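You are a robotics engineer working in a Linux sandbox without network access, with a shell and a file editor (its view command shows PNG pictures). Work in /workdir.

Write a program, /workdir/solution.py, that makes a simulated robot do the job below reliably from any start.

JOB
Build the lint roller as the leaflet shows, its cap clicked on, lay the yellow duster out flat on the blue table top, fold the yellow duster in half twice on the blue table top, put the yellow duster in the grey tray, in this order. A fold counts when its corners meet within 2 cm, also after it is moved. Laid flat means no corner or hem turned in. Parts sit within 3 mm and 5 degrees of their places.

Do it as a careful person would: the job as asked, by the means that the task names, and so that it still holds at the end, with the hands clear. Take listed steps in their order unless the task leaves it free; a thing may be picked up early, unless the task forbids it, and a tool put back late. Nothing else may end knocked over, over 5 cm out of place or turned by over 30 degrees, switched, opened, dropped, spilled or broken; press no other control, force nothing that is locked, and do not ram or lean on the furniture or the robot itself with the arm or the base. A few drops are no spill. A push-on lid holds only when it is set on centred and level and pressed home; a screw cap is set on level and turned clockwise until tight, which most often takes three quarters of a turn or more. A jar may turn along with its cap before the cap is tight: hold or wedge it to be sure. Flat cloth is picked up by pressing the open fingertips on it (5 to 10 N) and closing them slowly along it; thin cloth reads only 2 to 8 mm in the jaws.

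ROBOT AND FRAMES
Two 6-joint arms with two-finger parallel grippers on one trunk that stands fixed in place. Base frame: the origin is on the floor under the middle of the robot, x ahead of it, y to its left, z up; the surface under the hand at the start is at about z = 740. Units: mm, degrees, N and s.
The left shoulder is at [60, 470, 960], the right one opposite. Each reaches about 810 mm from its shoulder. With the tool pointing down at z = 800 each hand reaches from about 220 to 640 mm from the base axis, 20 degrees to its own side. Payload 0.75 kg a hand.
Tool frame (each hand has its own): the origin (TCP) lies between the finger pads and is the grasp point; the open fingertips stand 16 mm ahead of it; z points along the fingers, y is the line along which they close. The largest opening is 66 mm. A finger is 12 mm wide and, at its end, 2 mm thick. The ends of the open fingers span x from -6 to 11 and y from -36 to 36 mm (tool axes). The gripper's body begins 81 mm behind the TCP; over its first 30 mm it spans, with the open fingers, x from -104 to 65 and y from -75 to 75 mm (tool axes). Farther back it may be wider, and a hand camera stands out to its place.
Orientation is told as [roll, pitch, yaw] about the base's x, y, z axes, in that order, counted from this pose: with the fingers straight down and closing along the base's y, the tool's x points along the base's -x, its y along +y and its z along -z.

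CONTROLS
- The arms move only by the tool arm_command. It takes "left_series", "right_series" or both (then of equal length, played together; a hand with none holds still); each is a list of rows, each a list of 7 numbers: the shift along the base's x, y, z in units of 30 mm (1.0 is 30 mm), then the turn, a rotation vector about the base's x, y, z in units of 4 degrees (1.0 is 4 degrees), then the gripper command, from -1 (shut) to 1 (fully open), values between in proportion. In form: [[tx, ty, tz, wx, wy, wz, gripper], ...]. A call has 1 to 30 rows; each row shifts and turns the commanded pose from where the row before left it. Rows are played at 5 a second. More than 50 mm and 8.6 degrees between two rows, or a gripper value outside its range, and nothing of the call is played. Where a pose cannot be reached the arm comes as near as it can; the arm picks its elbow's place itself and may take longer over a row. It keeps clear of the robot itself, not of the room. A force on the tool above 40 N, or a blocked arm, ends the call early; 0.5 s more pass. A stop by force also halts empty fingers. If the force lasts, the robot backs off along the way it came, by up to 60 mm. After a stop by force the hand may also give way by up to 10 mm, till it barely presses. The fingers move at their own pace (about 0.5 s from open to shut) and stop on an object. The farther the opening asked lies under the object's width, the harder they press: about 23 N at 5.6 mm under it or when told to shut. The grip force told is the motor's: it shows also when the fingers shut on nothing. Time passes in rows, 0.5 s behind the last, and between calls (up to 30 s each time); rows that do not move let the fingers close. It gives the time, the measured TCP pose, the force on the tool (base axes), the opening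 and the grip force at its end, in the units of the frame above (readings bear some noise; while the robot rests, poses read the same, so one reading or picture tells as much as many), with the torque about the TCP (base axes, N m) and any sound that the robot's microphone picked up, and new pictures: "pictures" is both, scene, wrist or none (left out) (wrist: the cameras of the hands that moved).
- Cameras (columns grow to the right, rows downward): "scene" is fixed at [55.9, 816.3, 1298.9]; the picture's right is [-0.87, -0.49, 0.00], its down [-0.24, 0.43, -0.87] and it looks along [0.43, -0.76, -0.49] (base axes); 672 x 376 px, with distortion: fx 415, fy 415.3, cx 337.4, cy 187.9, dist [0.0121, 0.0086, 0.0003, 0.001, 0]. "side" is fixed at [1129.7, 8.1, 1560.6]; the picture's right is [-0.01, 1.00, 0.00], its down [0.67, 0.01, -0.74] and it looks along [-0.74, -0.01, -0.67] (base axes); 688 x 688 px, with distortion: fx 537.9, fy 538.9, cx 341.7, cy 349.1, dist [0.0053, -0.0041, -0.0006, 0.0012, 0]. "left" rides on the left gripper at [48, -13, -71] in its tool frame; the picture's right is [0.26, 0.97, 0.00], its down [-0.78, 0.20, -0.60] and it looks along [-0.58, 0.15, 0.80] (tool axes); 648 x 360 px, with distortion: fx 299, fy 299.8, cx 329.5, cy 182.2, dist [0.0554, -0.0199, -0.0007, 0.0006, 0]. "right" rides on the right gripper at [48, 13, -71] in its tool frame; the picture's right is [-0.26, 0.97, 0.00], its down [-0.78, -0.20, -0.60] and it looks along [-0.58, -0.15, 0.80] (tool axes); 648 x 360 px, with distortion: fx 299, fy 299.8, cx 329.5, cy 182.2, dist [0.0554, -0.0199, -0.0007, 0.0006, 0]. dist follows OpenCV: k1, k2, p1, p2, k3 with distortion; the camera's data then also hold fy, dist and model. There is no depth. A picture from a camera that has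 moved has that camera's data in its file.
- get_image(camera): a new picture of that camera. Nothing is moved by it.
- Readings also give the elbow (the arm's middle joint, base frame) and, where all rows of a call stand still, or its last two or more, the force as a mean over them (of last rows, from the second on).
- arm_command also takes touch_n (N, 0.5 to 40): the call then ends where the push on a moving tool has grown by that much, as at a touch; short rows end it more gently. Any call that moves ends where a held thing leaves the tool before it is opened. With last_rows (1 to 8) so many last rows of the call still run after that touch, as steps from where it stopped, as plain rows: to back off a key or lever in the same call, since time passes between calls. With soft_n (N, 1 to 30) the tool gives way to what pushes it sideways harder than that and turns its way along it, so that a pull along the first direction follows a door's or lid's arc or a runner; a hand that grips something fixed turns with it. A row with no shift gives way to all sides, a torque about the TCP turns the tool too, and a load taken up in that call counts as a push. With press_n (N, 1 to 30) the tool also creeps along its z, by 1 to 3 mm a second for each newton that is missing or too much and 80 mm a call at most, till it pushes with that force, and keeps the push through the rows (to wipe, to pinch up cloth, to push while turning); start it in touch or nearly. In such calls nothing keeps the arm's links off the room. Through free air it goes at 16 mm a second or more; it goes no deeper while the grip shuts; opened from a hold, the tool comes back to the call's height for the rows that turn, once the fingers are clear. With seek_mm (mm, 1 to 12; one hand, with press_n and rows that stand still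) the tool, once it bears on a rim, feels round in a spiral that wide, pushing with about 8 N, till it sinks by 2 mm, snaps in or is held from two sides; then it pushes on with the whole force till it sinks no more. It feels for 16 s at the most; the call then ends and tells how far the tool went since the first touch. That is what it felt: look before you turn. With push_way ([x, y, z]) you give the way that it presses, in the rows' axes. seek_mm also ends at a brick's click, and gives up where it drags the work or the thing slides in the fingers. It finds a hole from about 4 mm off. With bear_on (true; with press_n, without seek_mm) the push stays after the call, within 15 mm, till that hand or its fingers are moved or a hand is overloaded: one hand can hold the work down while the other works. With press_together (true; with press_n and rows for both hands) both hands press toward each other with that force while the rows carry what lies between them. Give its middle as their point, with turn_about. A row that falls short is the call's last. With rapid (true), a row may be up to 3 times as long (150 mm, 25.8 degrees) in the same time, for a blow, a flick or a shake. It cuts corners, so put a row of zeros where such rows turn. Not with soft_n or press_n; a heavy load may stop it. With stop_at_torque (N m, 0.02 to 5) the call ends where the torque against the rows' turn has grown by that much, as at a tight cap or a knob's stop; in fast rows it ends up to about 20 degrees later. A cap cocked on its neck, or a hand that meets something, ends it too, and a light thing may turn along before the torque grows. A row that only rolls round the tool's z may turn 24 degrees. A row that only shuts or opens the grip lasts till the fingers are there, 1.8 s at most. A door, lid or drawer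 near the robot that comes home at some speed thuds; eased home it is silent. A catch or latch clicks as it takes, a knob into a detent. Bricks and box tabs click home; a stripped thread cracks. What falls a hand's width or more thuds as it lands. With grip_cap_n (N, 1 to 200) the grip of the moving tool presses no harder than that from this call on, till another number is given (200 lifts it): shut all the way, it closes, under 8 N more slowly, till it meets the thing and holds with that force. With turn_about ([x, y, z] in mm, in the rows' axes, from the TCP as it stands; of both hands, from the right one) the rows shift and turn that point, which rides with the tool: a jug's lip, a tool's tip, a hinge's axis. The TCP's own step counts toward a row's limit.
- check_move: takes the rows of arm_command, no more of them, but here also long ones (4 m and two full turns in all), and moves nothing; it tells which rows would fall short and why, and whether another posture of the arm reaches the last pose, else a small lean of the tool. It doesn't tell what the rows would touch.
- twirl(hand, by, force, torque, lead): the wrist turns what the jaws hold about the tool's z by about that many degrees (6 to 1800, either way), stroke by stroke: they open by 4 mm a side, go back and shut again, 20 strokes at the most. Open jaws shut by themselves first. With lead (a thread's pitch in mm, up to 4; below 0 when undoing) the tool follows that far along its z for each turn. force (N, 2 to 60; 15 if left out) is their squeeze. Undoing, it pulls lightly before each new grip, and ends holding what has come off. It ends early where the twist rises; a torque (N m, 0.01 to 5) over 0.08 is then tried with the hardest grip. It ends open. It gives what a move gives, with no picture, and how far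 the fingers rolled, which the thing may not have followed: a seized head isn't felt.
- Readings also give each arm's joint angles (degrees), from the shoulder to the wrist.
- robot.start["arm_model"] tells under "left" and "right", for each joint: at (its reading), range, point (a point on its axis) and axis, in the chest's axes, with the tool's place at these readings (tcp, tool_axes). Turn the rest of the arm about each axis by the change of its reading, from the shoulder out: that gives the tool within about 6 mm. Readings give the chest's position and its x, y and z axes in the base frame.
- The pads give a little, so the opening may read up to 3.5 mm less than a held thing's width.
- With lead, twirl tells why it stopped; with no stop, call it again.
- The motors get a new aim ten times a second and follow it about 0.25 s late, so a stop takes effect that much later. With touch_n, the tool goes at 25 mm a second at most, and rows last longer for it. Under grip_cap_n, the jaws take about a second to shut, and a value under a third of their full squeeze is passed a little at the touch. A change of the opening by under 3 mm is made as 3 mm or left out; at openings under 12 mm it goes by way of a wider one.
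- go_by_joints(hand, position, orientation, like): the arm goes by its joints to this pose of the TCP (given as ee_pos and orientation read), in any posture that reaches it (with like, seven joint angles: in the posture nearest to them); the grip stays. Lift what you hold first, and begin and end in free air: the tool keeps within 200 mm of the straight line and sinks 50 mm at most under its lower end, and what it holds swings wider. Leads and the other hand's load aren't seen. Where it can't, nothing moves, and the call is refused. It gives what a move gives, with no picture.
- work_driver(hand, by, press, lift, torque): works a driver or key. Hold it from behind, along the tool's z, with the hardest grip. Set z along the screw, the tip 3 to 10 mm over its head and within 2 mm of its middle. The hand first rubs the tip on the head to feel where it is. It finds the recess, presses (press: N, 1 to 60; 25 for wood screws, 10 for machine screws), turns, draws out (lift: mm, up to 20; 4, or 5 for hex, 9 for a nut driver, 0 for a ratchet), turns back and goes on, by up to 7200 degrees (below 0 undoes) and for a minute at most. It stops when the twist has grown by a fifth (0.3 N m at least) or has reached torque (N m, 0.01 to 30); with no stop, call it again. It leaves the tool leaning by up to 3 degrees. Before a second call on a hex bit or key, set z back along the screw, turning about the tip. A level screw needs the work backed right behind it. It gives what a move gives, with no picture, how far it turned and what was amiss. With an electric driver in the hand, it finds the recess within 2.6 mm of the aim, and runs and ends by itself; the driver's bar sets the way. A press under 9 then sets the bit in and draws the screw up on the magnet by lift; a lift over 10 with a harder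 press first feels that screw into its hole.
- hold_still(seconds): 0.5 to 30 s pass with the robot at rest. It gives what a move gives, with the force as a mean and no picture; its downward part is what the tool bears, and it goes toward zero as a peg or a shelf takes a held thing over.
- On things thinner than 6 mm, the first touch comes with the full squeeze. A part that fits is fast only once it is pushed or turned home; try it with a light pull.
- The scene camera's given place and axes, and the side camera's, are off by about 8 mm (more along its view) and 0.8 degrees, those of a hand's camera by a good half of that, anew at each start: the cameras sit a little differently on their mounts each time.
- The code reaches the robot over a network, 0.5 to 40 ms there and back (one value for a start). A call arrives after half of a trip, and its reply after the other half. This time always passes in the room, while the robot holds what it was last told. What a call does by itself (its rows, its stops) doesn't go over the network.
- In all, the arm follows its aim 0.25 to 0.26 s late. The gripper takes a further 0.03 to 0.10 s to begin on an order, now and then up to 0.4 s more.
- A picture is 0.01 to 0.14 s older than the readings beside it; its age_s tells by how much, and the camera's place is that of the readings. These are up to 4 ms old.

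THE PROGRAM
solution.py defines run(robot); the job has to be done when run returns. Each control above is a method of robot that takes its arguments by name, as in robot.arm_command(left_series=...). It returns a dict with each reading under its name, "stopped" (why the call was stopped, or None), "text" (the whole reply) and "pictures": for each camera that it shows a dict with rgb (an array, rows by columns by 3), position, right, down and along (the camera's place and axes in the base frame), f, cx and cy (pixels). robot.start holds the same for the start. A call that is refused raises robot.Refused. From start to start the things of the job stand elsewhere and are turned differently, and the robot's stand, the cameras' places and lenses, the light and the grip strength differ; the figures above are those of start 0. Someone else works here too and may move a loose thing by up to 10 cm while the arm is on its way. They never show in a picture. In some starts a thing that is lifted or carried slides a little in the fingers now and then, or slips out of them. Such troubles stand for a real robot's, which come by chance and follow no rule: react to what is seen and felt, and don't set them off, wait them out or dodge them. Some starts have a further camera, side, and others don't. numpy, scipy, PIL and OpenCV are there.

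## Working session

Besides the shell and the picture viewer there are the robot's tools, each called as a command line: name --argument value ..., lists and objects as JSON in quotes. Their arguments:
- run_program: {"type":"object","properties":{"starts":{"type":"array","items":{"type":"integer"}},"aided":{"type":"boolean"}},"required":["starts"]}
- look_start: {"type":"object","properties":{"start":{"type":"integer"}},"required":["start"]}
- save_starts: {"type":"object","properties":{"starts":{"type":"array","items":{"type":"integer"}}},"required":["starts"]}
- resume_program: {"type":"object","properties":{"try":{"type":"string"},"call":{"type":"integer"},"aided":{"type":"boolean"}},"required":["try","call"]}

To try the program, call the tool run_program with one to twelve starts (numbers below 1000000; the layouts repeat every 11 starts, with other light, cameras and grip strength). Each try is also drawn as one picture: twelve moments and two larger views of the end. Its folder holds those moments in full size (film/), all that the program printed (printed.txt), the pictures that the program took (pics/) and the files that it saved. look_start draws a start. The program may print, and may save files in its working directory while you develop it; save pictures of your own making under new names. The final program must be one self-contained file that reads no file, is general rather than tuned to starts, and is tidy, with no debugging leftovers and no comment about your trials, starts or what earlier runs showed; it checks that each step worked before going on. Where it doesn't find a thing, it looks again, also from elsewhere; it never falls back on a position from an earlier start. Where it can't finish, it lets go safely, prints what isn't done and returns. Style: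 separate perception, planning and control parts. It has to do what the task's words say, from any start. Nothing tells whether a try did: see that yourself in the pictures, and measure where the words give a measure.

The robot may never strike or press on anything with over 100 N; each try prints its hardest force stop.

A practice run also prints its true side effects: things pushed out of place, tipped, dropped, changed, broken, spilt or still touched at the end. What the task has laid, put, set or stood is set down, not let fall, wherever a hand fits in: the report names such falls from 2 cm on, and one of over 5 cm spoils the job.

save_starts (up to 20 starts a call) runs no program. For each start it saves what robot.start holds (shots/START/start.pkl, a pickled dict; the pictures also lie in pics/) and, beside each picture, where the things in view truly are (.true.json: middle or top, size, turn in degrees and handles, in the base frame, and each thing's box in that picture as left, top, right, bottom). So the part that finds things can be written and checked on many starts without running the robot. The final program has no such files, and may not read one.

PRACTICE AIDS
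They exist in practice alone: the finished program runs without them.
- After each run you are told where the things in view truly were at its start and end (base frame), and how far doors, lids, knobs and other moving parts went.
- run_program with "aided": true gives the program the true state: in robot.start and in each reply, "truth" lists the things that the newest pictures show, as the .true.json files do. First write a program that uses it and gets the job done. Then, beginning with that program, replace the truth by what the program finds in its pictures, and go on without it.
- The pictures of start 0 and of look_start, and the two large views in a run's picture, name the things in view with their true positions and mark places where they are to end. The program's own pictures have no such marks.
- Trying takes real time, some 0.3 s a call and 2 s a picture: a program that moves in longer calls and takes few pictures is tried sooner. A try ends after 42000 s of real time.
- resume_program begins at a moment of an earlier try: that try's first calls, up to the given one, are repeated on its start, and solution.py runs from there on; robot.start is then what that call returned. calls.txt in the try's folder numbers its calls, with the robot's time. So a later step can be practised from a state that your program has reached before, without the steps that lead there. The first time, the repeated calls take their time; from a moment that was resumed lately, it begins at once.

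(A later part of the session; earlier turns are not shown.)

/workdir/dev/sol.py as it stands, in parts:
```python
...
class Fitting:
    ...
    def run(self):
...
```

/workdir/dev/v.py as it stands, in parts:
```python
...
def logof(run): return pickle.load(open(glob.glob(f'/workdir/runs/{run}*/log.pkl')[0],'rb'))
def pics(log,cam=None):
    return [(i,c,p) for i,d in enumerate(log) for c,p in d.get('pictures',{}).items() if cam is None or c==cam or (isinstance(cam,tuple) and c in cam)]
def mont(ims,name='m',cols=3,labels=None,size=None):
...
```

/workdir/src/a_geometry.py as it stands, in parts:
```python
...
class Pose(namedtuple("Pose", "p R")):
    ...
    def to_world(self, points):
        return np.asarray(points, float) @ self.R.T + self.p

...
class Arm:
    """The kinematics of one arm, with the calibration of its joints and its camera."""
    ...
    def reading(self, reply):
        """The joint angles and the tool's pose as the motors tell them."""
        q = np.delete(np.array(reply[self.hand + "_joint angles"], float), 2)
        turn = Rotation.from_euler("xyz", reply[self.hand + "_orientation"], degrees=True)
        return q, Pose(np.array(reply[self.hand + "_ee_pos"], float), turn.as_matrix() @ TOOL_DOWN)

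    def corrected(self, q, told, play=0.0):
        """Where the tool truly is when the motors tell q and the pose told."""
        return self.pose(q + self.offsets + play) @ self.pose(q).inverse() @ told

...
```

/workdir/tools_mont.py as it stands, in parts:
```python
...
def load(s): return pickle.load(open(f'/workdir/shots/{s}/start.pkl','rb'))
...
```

```bash
cd /workdir/dev && cat >> v.py <<'E'
def sils(run,cols=5,size=(300,300),sel=None):
    fs=sorted(glob.glob(f'/workdir/runs/{run}/sil_*.png'),key=lambda f:int(f.split('sil_')[1].split('_')[0]))
    if sel is not None: fs=[f for f in fs if sel(int(f.split('sil_')[1].split('_')[0]),f)]
    return [cv2.resize(cv2.imread(f)[...,::-1],size,interpolation=cv2.INTER_AREA) for f in fs],[run.split('start')[-1]+':'+f.split('sil_')[1][:-4] for f in fs]
def side(run,ns=None,size=(300,300),after=33):
    log=logof(run); P=[(log[i]['n'],p) for i,c,p in pics(log,'side') if (log[i]['n'] in ns if ns else log[i]['n']>after)]
    return [cv2.resize(np.asarray(p['rgb'])[80:560,100:580],size,interpolation=cv2.INTER_AREA) for n,p in P],[f'{run.split("start")[-1]}:{n}' for n,p in P]
def cat(*parts,cols=5,name='m'): mont(sum((p[0] for p in parts),[]),name,cols,sum((p[1] for p in parts),[]))
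E
python3 -c "
from v import *
cat(sils('020_start5'),sils('020_start3'),side('020_start5',(100,102,138,141,146)))"; grep pull ../runs/020_start5/out.txt | awk '{printf "%s:%s(%s,%s) ",$5,$6,$7,$8}'
```

```text
223:12.5(-12.9,12.1) 231:11.4(-11.6,11.1) 239:11.3(-11.2,11.4) 245:11.0(-11.7,10.4) 254:12.0(-12.3,11.6) 262:11.4(-12.0,10.9) 269:11.2(-11.4,11.1) 278:10.4(-10.6,10.2) 285:10.4(-10.5,10.3) 293:10.0(-10.2,9.9) 301:10.0(-10.1,9.9) 308:9.4(-9.8,9.1) 316:9.4(-9.9,9.0) 323:9.6(-9.5,9.8) 333:8.8(-9.3,8.3) 340:8.6(-8.9,8.3) 349:8.4(-8.5,8.4) 357:9.5(-9.6,9.4) 365:8.7(-9.1,8.3) 373:8.0(-8.6,7.3) 380:8.1(-8.2,8.1) 386:8.8(-8.9,8.6) 393:8.6(-9.0,8.2) 227:11.8(-11.3,12.3) 233:12.0(-11.5,12.5) 242:12.0(-11.2,12.9) 250:11.7(-11.2,12.2) 257:11.4(-11.3,11.4) 263:11.6(-10.9,12.2) 272:11.2(-10.4,11.9) 281:10.9(-10.3,11.4) 288:10.6(-10.3,10.8) 292:10.6(-10.2,10.9) 297:11.2(-11.0,11.3) 300:11.9(-12.3,11.5) 304:12.4(-12.9,11.8) 306:15.1(-14.7,15.5) 
```

View /workdir/view/m.png

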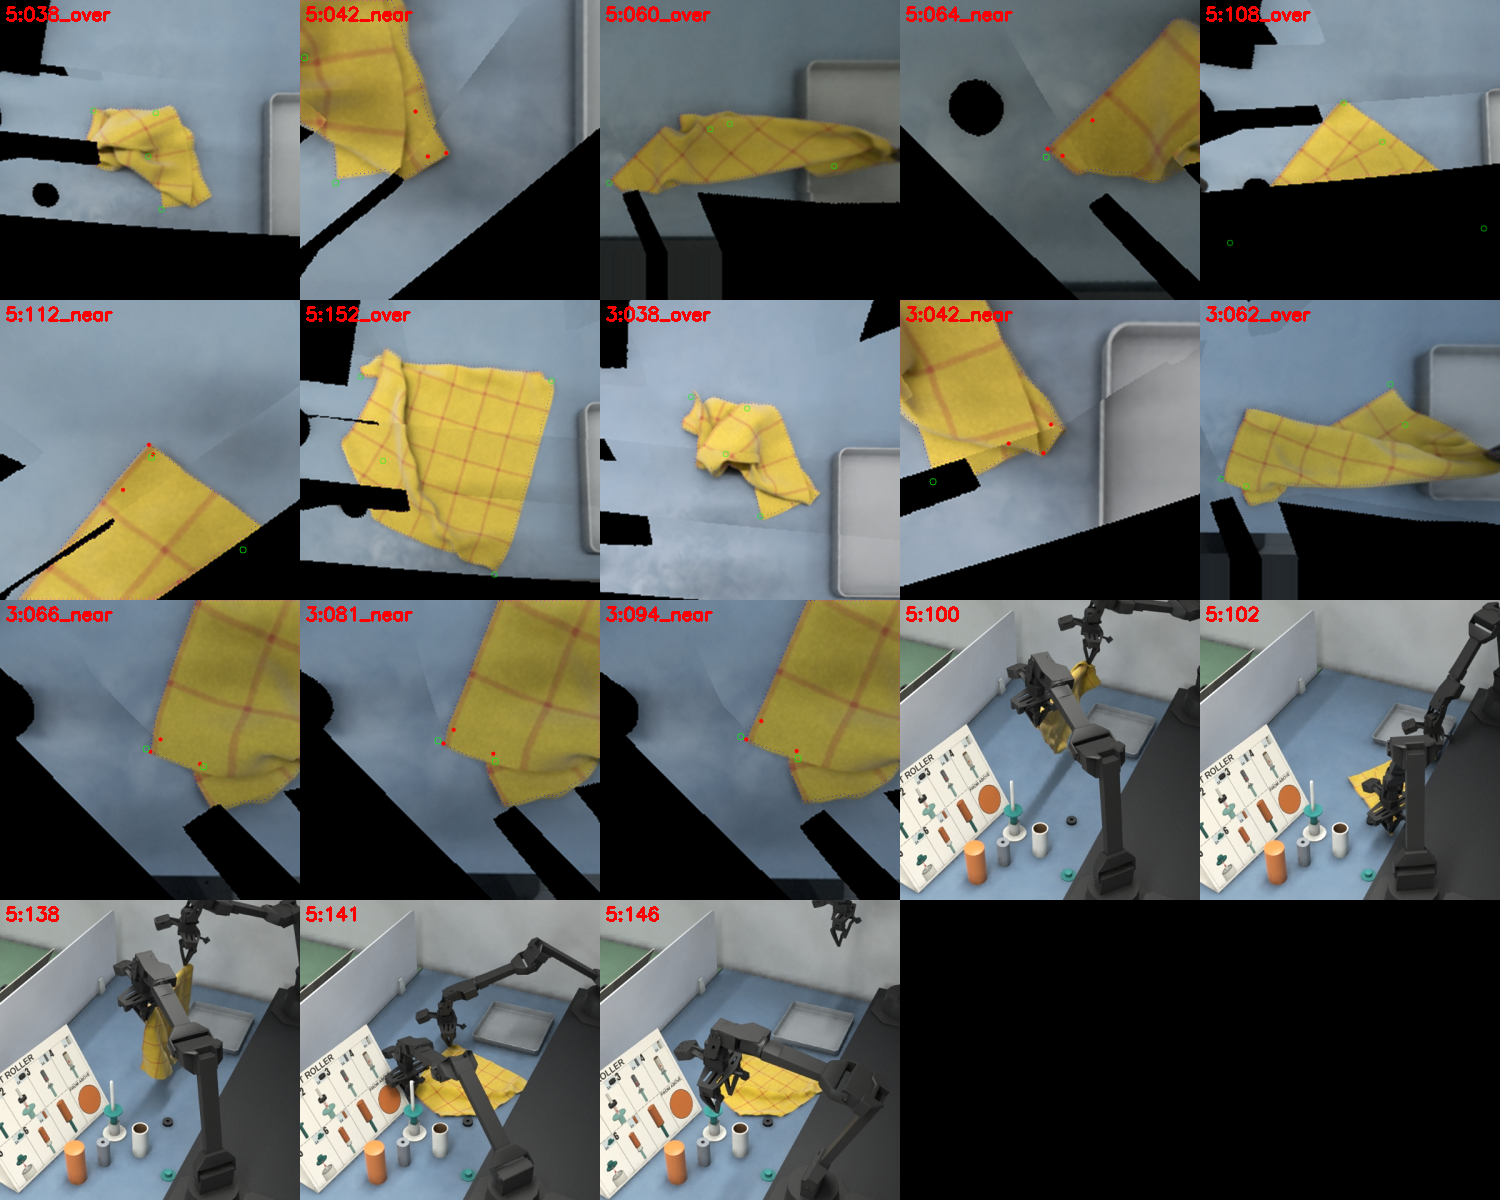

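```bash
cd /workdir/dev && cat >> v.py <<'E'
def wrist(run,ns=None,size=(300,230),tag=None,crop=(150,40,490,300)):
    log=logof(run); P=[(log[i]['n'],c,p) for i,c,p in pics(log,('left','right')) if (log[i]['n'] in ns if ns else tag in log[i]['tag'])]
    return [cv2.resize(np.asarray(p['rgb'])[::-1,::-1][crop[1]:crop[3],crop[0]:crop[2]],size,interpolation=cv2.INTER_AREA) for n,c,p in P],[f'{run.split("start")[-1]}:{n}{c[0]}' for n,c,p in P]
E
python3 -c "
from v import *
a=wrist('020_start3',tag='/pinch/',size=(360,275)); b=wrist('020_start0',tag='/pinch/',size=(360,275)); c=wrist('020_start5',tag='/pinch/',size=(360,275))
cat((a[0][2:],a[1][2:]),(b[0][2:6],b[1][2:6]),c,cols=4)
log=logof('020_start3')
for n in range(70,78):
    d=log[n]; print(n,d['tag'][-25:],d['time_s'],d['left_ee_pos'],d['left_force'],d['left_grip_width'])
"
```

```text
70 ip/pinch/settle/move/play 121.3 [295.9, 35.7, 766.0] [-4.0, 6.2, 1.9] 31.9
71 ip/pinch/settle/move/play 122.0 [294.3, 39.0, 762.7] [3.2, -5.4, -1.4] 31.9
72 ip/pinch/settle/move/play 122.7 [295.2, 36.6, 764.5] [-1.7, 4.7, -0.8] 31.9
73 /take_tip/pinch/grip/play 124.2 [296.6, 33.3, 758.6] [-0.9, 6.3, 4.5] 31.9
74 w_out/take_tip/pinch/play 124.9 [297.0, 32.6, 758.5] [-2.6, 5.9, 6.2] 31.9
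75 /take_tip/pinch/grip/play 129.3 [296.4, 26.8, 758.4] [-1.3, 2.9, 9.8] 0.0
76 tip/pinch/shift/move/play 130.8 [293.0, 34.1, 768.4] [3.2, -6.8, -4.6] 0.0
77 /take_tip/pinch/look/play 131.5 [293.0, 34.1, 768.6] [2.8, -6.7, -4.7] 0.0
```

View /workdir/view/m.png

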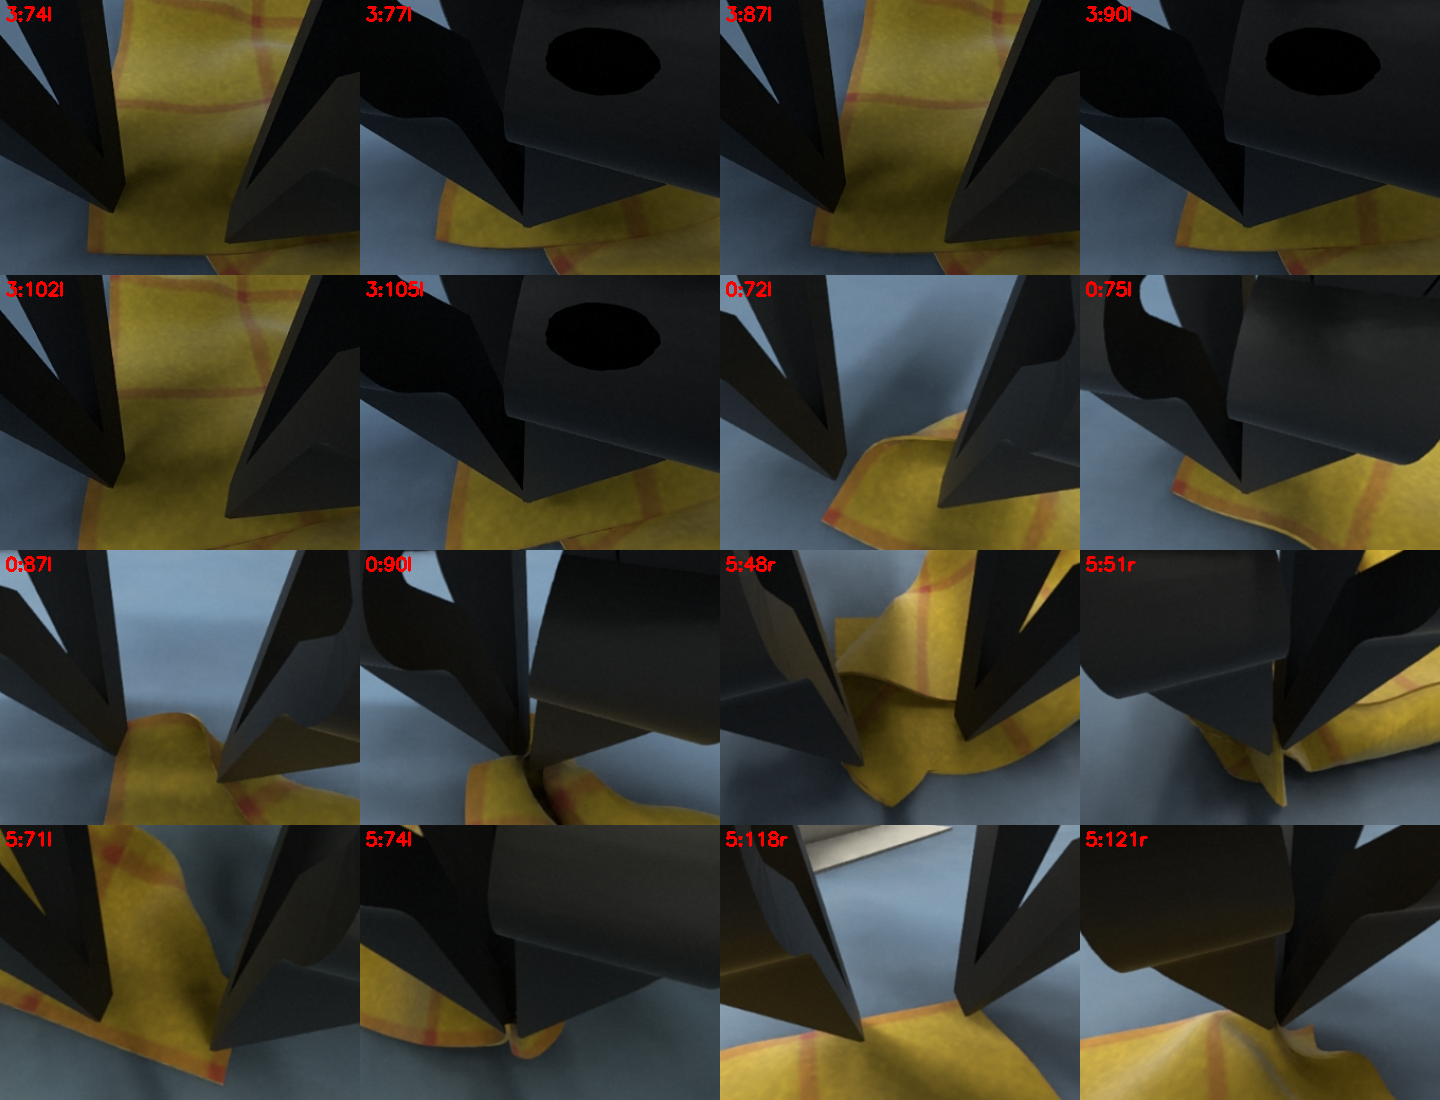

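```bash
cd /workdir/dev && cat > t20.py <<'E'
from v import *; import sol,sys
def pose(d,h):
    a=sol.Arm(h); a.offsets=d['arms'][h][0]; return a.corrected(*a.reading(d))
for r in sum((sorted(glob.glob(f'/workdir/runs/{x}_*')) for x in sys.argv[1:]),[]):
    log=pickle.load(open(r+'/log.pkl','rb'))
    for i,d in enumerate(log):
        kw=d['kw']
        for h in ('left','right'):
            s=kw.get(h+'_series')
            if s and kw.get('press_n') and s[-1][6]<-0.9 and s[0][6]>-0.9:
                p0,p1=pose(log[i-1],h),pose(d,h); w=[x for x in log[i+1:i+4] if h+'_grip_width' in x][-1][h+'_grip_width']
                pre=[x for x in log[:i] if h+'_ee_pos' in x and not x['kw'].get('press_n')][-1]
                print(r.split('/')[-1],d['n'],h[0],'w %.1f'%w,'roll pre %.1f press %.1f closed %.1f'%tuple(np.degrees(np.arcsin(p.R[2,1])) for p in (pose(pre,h),p0,p1)),'slide %.1f'%((p1.p-p0.p)@p0.R[:,1]),'z %.1f %.1f'%(p0.to_world(sol.TIPS)[2]-740,p1.to_world(sol.TIPS)[2]-740),'F',log[i-1][h+'_force'][2],d[h+'_force'][2],'dt %.1f'%(d['time_s']-log[i-1]['time_s']))
E
python3 t20.py 018 019 020
```

```text
018_start0 39 r w 3.7 roll pre 0.2 press 0.1 closed -0.4 slide 1.9 z 6.0 6.2 F 8.5 9.4 dt 3.5
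018_start0 54 l w 0.0 roll pre -1.5 press -0.8 closed -0.4 slide -1.4 z 112.9 113.2 F 14.1 9.7 dt 2.2
018_start3 39 r w 1.9 roll pre -0.1 press -0.0 closed 0.1 slide 3.2 z 1.6 1.5 F 12.1 9.2 dt 12.3
018_start5 39 r w 0.0 roll pre 0.5 press 0.7 closed 0.5 slide -0.3 z 4.7 4.4 F 11.4 10.0 dt 2.7
018_start8 39 r w 3.3 roll pre -0.2 press -0.5 closed -0.7 slide -1.5 z 5.5 5.6 F 8.8 9.6 dt 7.2
019_start0 39 r w 2.2 roll pre 0.0 press -0.1 closed -0.2 slide 0.2 z 4.8 5.0 F 11.3 9.2 dt 7.8
019_start3 39 r w 65.9 roll pre 0.0 press 0.3 closed 0.3 slide 0.9 z 2.1 1.9 F 11.2 10.1 dt 3.1
019_start3 49 r w 65.9 roll pre 0.1 press 0.6 closed 0.6 slide 1.9 z 3.0 2.5 F 10.7 9.2 dt 2.7
019_start3 59 r w 3.8 roll pre -0.2 press -0.4 closed -0.6 slide -2.1 z 7.1 7.2 F 7.5 10.5 dt 8.1
019_start3 73 l w 2.7 roll pre 0.0 press 0.7 closed 1.0 slide -2.4 z 3.4 2.5 F 9.0 10.1 dt 8.1
019_start5 39 r w 65.9 roll pre 0.0 press 0.5 closed 0.8 slide 2.9 z 4.2 4.2 F 9.9 8.1 dt 2.8
019_start5 49 r w 3.2 roll pre -0.2 press -0.2 closed -0.6 slide -3.0 z 9.5 8.0 F 9.1 9.9 dt 3.5
019_start8 39 r w 2.4 roll pre -0.3 press -0.4 closed -0.6 slide -0.2 z 5.2 5.5 F 10.8 9.6 dt 3.3
019_start8 53 l w 4.4 roll pre 0.2 press 0.5 closed 0.6 slide -1.8 z 5.7 5.4 F 6.5 10.0 dt 8.5
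019_start8 76 l w 1.8 roll pre -0.2 press -0.9 closed -1.5 slide -3.0 z 2.4 2.2 F 10.6 10.6 dt 8.5
019_start8 83 r w 1.8 roll pre -0.0 press 0.4 closed 0.8 slide 3.4 z 4.6 5.0 F 11.0 9.7 dt 4.9
020_start0 49 r w 1.9 roll pre 0.1 press 0.0 closed -0.2 slide 3.2 z 4.8 4.7 F 9.8 9.9 dt 7.4
020_start0 73 l w 65.5 roll pre -0.1 press 0.6 closed 1.1 slide 2.5 z 10.9 3.4 F 2.8 9.3 dt 2.6
020_start0 88 l w 2.2 roll pre 0.3 press -0.6 closed -1.4 slide -0.2 z 4.3 3.9 F 2.9 9.3 dt 7.4
020_start0 137 r w 2.6 roll pre -0.0 press -0.7 closed -1.5 slide -0.3 z 7.4 5.8 F 2.7 8.8 dt 6.9
020_start3 51 r w 1.7 roll pre 0.0 press 0.1 closed 0.4 slide -0.7 z 2.9 2.9 F 11.0 10.5 dt 3.1
020_start3 75 l w 65.7 roll pre 0.3 press -0.3 closed -1.1 slide -5.2 z 3.3 3.1 F 6.2 9.8 dt 4.4
020_start3 88 l w 65.9 roll pre -0.1 press -0.7 closed -0.9 slide -0.9 z 2.9 3.1 F 9.1 9.3 dt 3.7
020_start3 103 l w 0.0 roll pre 0.1 press -0.3 closed -1.1 slide -5.1 z 4.5 3.1 F 3.0 10.4 dt 8.6
020_start5 49 r w 2.6 roll pre 0.0 press -0.5 closed -1.0 slide -2.4 z 4.1 4.1 F 11.8 9.7 dt 7.2
020_start5 72 l w 2.6 roll pre -0.2 press 0.7 closed 0.9 slide 0.6 z 2.4 2.4 F 9.7 1.6 dt 2.6
020_start5 119 r w 1.6 roll pre -0.2 press -0.2 closed -0.3 slide 0.9 z 5.2 5.1 F 7.2 9.2 dt 7.2
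```

```bash
cd /workdir && wc -l src/*.py && cat src/a_geometry.py src/d_cloth.py
```

```text
  237 src/a_geometry.py
  389 src/b_vision.py
   99 src/c_scene.py
   42 src/d_cloth.py
  305 src/e_planning.py
  104 src/f_control.py
   52 src/g_survey.py
  278 src/h_roller.py
  164 src/i_duster.py
 1670 total
"""Build a lint roller, then spread a duster, fold it twice and put it in a tray.

The program has five parts: geometry, perception, planning, control and the job.
Lengths are in mm and angles in degrees, in the robot's base frame unless told otherwise.
"""
from collections import namedtuple
from itertools import combinations, product

import cv2
import numpy as np
from scipy.optimize import least_squares
from scipy.spatial.transform import Rotation

# ======================================================================================
# Geometry
# ======================================================================================

TABLE_Z = 740.0
HANDS = ("left", "right")
OPEN, SHUT = 66.0, 0.0
UP = np.array([0.0, 0.0, 1.0])
TOOL_DOWN = np.diag([-1.0, 1.0, -1.0])
TIPS = np.array([3.9, 0.0, 15.4])


class Failure(Exception):
    """A step of the job can't be done."""


def unit(v):
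    v = np.asarray(v, float)
    return v / np.maximum(np.linalg.norm(v, axis=-1, keepdims=True), 1e-9)


def norm(v):
    return np.linalg.norm(v, axis=-1)


def rot(vector):
    """The matrix of a rotation vector."""
    return cv2.Rodrigues(np.radians(np.asarray(vector, float)))[0]


def rotvec(matrix):
    return np.degrees(Rotation.from_matrix(matrix).as_rotvec())


def turn_between(a, b):
    """The least rotation that takes direction a to direction b."""
    axis = np.cross(a, b)
    return rot(unit(axis) * np.degrees(np.arctan2(norm(axis), np.dot(a, b))))


def heading(v):
    return np.degrees(np.arctan2(v[1], v[0]))


def toward(angle):
    return np.array([np.cos(np.radians(angle)), np.sin(np.radians(angle))])


def wrap(angle):
    return (angle + 180) % 360 - 180


def at_height(xy, z):
    return np.array([xy[0], xy[1], z], float)


def tool_axes(azimuth, lean):
    """Tool axes with the fingers leaning from straight down toward the azimuth."""
    return rot([0, 0, azimuth]) @ rot([0, -lean, 0]) @ TOOL_DOWN


class Pose(namedtuple("Pose", "p R")):
    """A place p and axes R (as columns)."""

    def __matmul__(self, other):
        return Pose(self.p + self.R @ other.p, self.R @ other.R)

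    def inverse(self):
        return Pose(-self.p @ self.R, self.R.T)

    def to_world(self, points):
        return np.asarray(points, float) @ self.R.T + self.p

    def to_local(self, points):
        return (np.asarray(points, float) - self.p) @ self.R

    def shifted(self, by):
        return Pose(self.p + by, self.R)

    def nudged(self, step):
        """Shifted by step[:3] and turned by step[3:], both in its own axes."""
        return self @ Pose(np.asarray(step[:3], float), rot(step[3:]))

    def step_to(self, other):
        change = self.inverse() @ other
        return np.r_[change.p, rotvec(change.R)]


def between(a, b, share):
    """The pose that lies by that share along the straight way from pose a to pose b."""
    return a.nudged(share * a.step_to(b))


def upright(xy, z=TABLE_Z):
    return Pose(at_height(xy, z), np.eye(3))


def tips_at(point, axes):
    """The tool's pose that has the middle of the fingertips at a point."""
    return Pose(np.asarray(point, float) - axes @ TIPS, axes)


def distance_to_segment(points, a, b):
    share = np.clip((points - a) @ (b - a) / max((b - a) @ (b - a), 1e-9), 0, 1)
    return norm(points - a - share[..., None] * (b - a))


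class Arm:
    """The kinematics of one arm, with the calibration of its joints and its camera."""

    UPPER = np.array([60.0, 0.0, 300.0])
    FOREARM, HAND = 300.0, 199.75
    LIMITS = np.array([[-170, -98, 22, -120, 18, -168], [170, 66, 170, 120, 121, 168]])
    LINK_TO_TOOL = np.array([[0.0, 0, 1], [0, 1, 0], [-1, 0, 0]])

    def __init__(self, hand):
        self.hand = hand
        self.side = side = 1 if hand == "right" else -1
        self.shoulder = np.array([60.0, -470.0 * side, 960.0])
        self.offsets = np.zeros(6)
        along = unit([-0.5766, -0.1527 * side, 0.8026])
        right = unit(np.cross([0, 0, side], along) * side * -1)
        self.mount = Pose(np.array([48.1, 12.7 * side, -71.4]),
                          np.column_stack([right, np.cross(along, right), along]))

    def links(self, q):
        """The elbow, the wrist and the tool's pose at the joint angles q."""
        waist = rot([0, 0, self.side * q[0]])
        elbow = self.shoulder + waist @ rot([0, q[1], 0]) @ self.UPPER
        forearm = waist @ rot([0, q[1] + q[2] - 90, 0])
        wrist = elbow + self.FOREARM * forearm[:, 0]
        axes = (forearm @ rot([self.side * q[3], 0, 0]) @ rot([0, q[4], 0])
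                @ rot([self.side * q[5], 0, 0]) @ self.LINK_TO_TOOL)
        return elbow, wrist, Pose(wrist + self.HAND * axes[:, 2], axes)

    def pose(self, q):
        return self.links(q)[2]

    def joints(self, pose):
        """The joint angles for a tool pose, with the arm stretched where it is too far."""
        span = pose.p - self.HAND * pose.R[:, 2] - self.shoulder
        upper = norm(self.UPPER)
        length = np.clip(norm(span), 20, upper + self.FOREARM - 1e-6)
        rise = np.degrees(np.arcsin(unit(span)[2]))
        at_shoulder, at_wrist = (np.degrees(np.arccos((a * a + length ** 2 - b * b) / (2 * a * length)))
                                 for a, b in ((upper, self.FOREARM), (self.FOREARM, upper)))
        lift = np.degrees(np.arctan2(self.UPPER[2], self.UPPER[0])) - rise - at_shoulder
        dip = at_wrist - rise
        m = (rot([0, 0, heading(span)]) @ rot([0, dip, 0])).T @ pose.R @ self.LINK_TO_TOOL.T
        return np.array([self.side * heading(span), lift, dip + 90 - lift,
                         self.side * heading([-m[2, 0], m[1, 0]]),
                         np.degrees(np.arccos(np.clip(m[0, 0], -1, 1))),
                         self.side * heading([m[0, 2], m[0, 1]])])

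    def leeway(self, pose):
        """How far the joints are from their limits at a tool pose; below zero it is out of reach."""
        q = self.joints(pose) - self.offsets
        return min((q - self.LIMITS[0]).min(), (self.LIMITS[1] - q).min())

    def at_ease(self, pose):
        """Whether a tool pose is far enough within reach for the arm's sag to do no harm."""
        return norm(pose.p - self.HAND * pose.R[:, 2] - self.shoulder) < 582 and self.joints(pose)[4] < 115

    def capsules(self, pose):
        """The arm at a tool pose as segments with radii."""
        elbow, wrist, _ = self.links(self.joints(pose))
        hand = [((0, 0, -200), (0, 0, -100), 45), ((0, -65, -90), (0, 65, -90), 32),
                ((-90, 0, -115), (55, 0, -90), 36), ((0, 0, -80), (4, 0, 0), 25)]
        return [(elbow, wrist, 45)] + [(*pose.to_world([a, b]), radius) for a, b, radius in hand]

    def reading(self, reply):
        """The joint angles and the tool's pose as the motors tell them."""
        q = np.delete(np.array(reply[self.hand + "_joint angles"], float), 2)
        turn = Rotation.from_euler("xyz", reply[self.hand + "_orientation"], degrees=True)
        return q, Pose(np.array(reply[self.hand + "_ee_pos"], float), turn.as_matrix() @ TOOL_DOWN)

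    def corrected(self, q, told, play=0.0):
        """Where the tool truly is when the motors tell q and the pose told."""
        return self.pose(q + self.offsets + play) @ self.pose(q).inverse() @ told

    def outward(self, point):
        return heading(np.asarray(point)[:2] - self.shoulder[:2])


# A finger's cross sections in the tool frame: z, the span in x, the span in y beyond the opening.
FINGER_SECTIONS = [(15.4, (-0.9, 8.7), (0, 2.2)), (-30, (-19, 21), (3, 22)), (-40, (-28, 31), (3, 28)),
                   (-52, (-26, 29), (3, 28)), (-66, (-19, 21), (3, 27))]
# The spans of the gripper's rail, back plate, bracket, front block, motor and wrist in the tool frame.
GRIPPER_BOXES = [((-17, 17), (-75, 75), (-100, -76)), ((-35, 33), (-75, 75), (-101, -98)),
                 ((-38, -20), (-13, 13), (-135, -87)), ((-115, -58), (-24, 24), (-138, -97)),
                 ((-35, 15), (-22, 22), (-135, -100)), ((-33, 33), (-33, 33), (-225, -135))]


def finger_blocks(opening):
    """The corners of the convex pieces of both fingers, in the tool frame."""
    return [np.array([[x, side * (opening / 2 + y), z] for z, xs, ys in pair for x in xs for y in ys])
            for side in (-1, 1) for pair in zip(FINGER_SECTIONS, FINGER_SECTIONS[1:])]


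# The roller's parts as stacks of round or ten-sided prisms (radius, bottom, top, sides),
# with the further circles (radius, height) that show on them.
Shape = namedtuple("Shape", "prisms circles")
SHAPES = {
    "holder": Shape([(36.0, 0, 5, 0), (16.4, 5, 48.7, 0)], []),
    "handle": Shape([(10.9, 48.7, 97.2, 0), (28.0, 97.2, 101.2, 0), (5.0, 101.2, 210.5, 0)], [(3.4, 213.4)]),
    "ring": Shape([(16.35, 0.6, 11.55, 0)], [(5.7, 12)]),
    "drum": Shape([(18.15, 0, 88, 10)], [(5.2, 88)]),
    "roll": Shape([(23.5, 0, 100, 0)], [(19.7, 100)]),
    "cap": Shape([(22.0, 0.3, 3, 0), (10.5, 3, 17.2, 0)], []),
    "cover": Shape([(27.2, 0, 125, 0)], []),
}
SHAPES["stand"] = Shape(SHAPES["holder"].prisms + SHAPES["handle"].prisms, SHAPES["handle"].circles)
PARTS = ("ring", "drum", "roll", "cap", "cover")

# A body's pose has its origin in the middle of its foot and its z along its axis.
Body = namedtuple("Body", "name pose")


def height_of(name):
    return SHAPES[name].prisms[-1][2]


def radius_of(name):
    return max(prism[0] for prism in SHAPES[name].prisms)


# ======================================================================================
# Perception: the duster
# ======================================================================================

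CLOTH_Z = TABLE_Z + 1.5
CLOTH_AREA = (150, -640), (790, 440)


class Silhouette:
    """Where the views show the duster over the table; what any of them shows bare is left out."""

    def __init__(self, views, low, high, pitch, z=CLOTH_Z):
        grid = level_grid(low, high, z, pitch)
        self.low, self.pitch = grid[0, 0, :2], pitch
        cloth, bare = np.zeros((2, *grid.shape[:2]), np.float32)
        for view in views:
            pixels, yellow = view.project(grid), view.colours["yellow"]
            cloth = np.maximum(cloth, view.sample(yellow * view.free, pixels))
            bare = np.maximum(bare, view.sample((1 - yellow) * view.free * np.maximum(
                view.colours["table"], view.colours["lit"]), pixels))
        mask = cv2.morphologyEx(((cloth > 0.5) & (bare < 0.5)).astype(np.uint8), cv2.MORPH_OPEN, np.ones((2, 2)))
        contours = cv2.findContours(mask, cv2.RETR_EXTERNAL, cv2.CHAIN_APPROX_NONE)[0]
        contour = max(contours, key=cv2.contourArea, default=np.zeros((1, 1, 2), np.int32))
        self.mask = cv2.drawContours(np.zeros_like(mask), [contour], 0, 1, -1)
        self.depth = pitch * (cv2.distanceTransform(self.mask, cv2.DIST_L2, 5) - 0.5)
        self.area = pitch ** 2 * cv2.contourArea(contour)
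        columns, rows = contour[:, 0].T
        self.rim = grid[rows, columns, :2]
        # Where the rim has no bare table next to it, the duster may go on out of sight.
        size = 2 * int(np.ceil(5 / pitch)) + 1
        self.sure = cv2.dilate(bare, np.ones((size, size), np.uint8))[rows, columns] > 0.5
        self.views,self.grid=views,grid #D

    def inside(self, points):
        """How far the points lie within the rim."""
        cells = ((points - self.low) / self.pitch).astype(np.float32).reshape(len(points), -1, 2)
        return cv2.remap(self.depth, cells[..., 1], cells[..., 0], cv2.INTER_LINEAR).reshape(points.shape[:-1])

    def centre(self):
        return self.low + self.pitch * np.argwhere(self.mask).mean(0)
```

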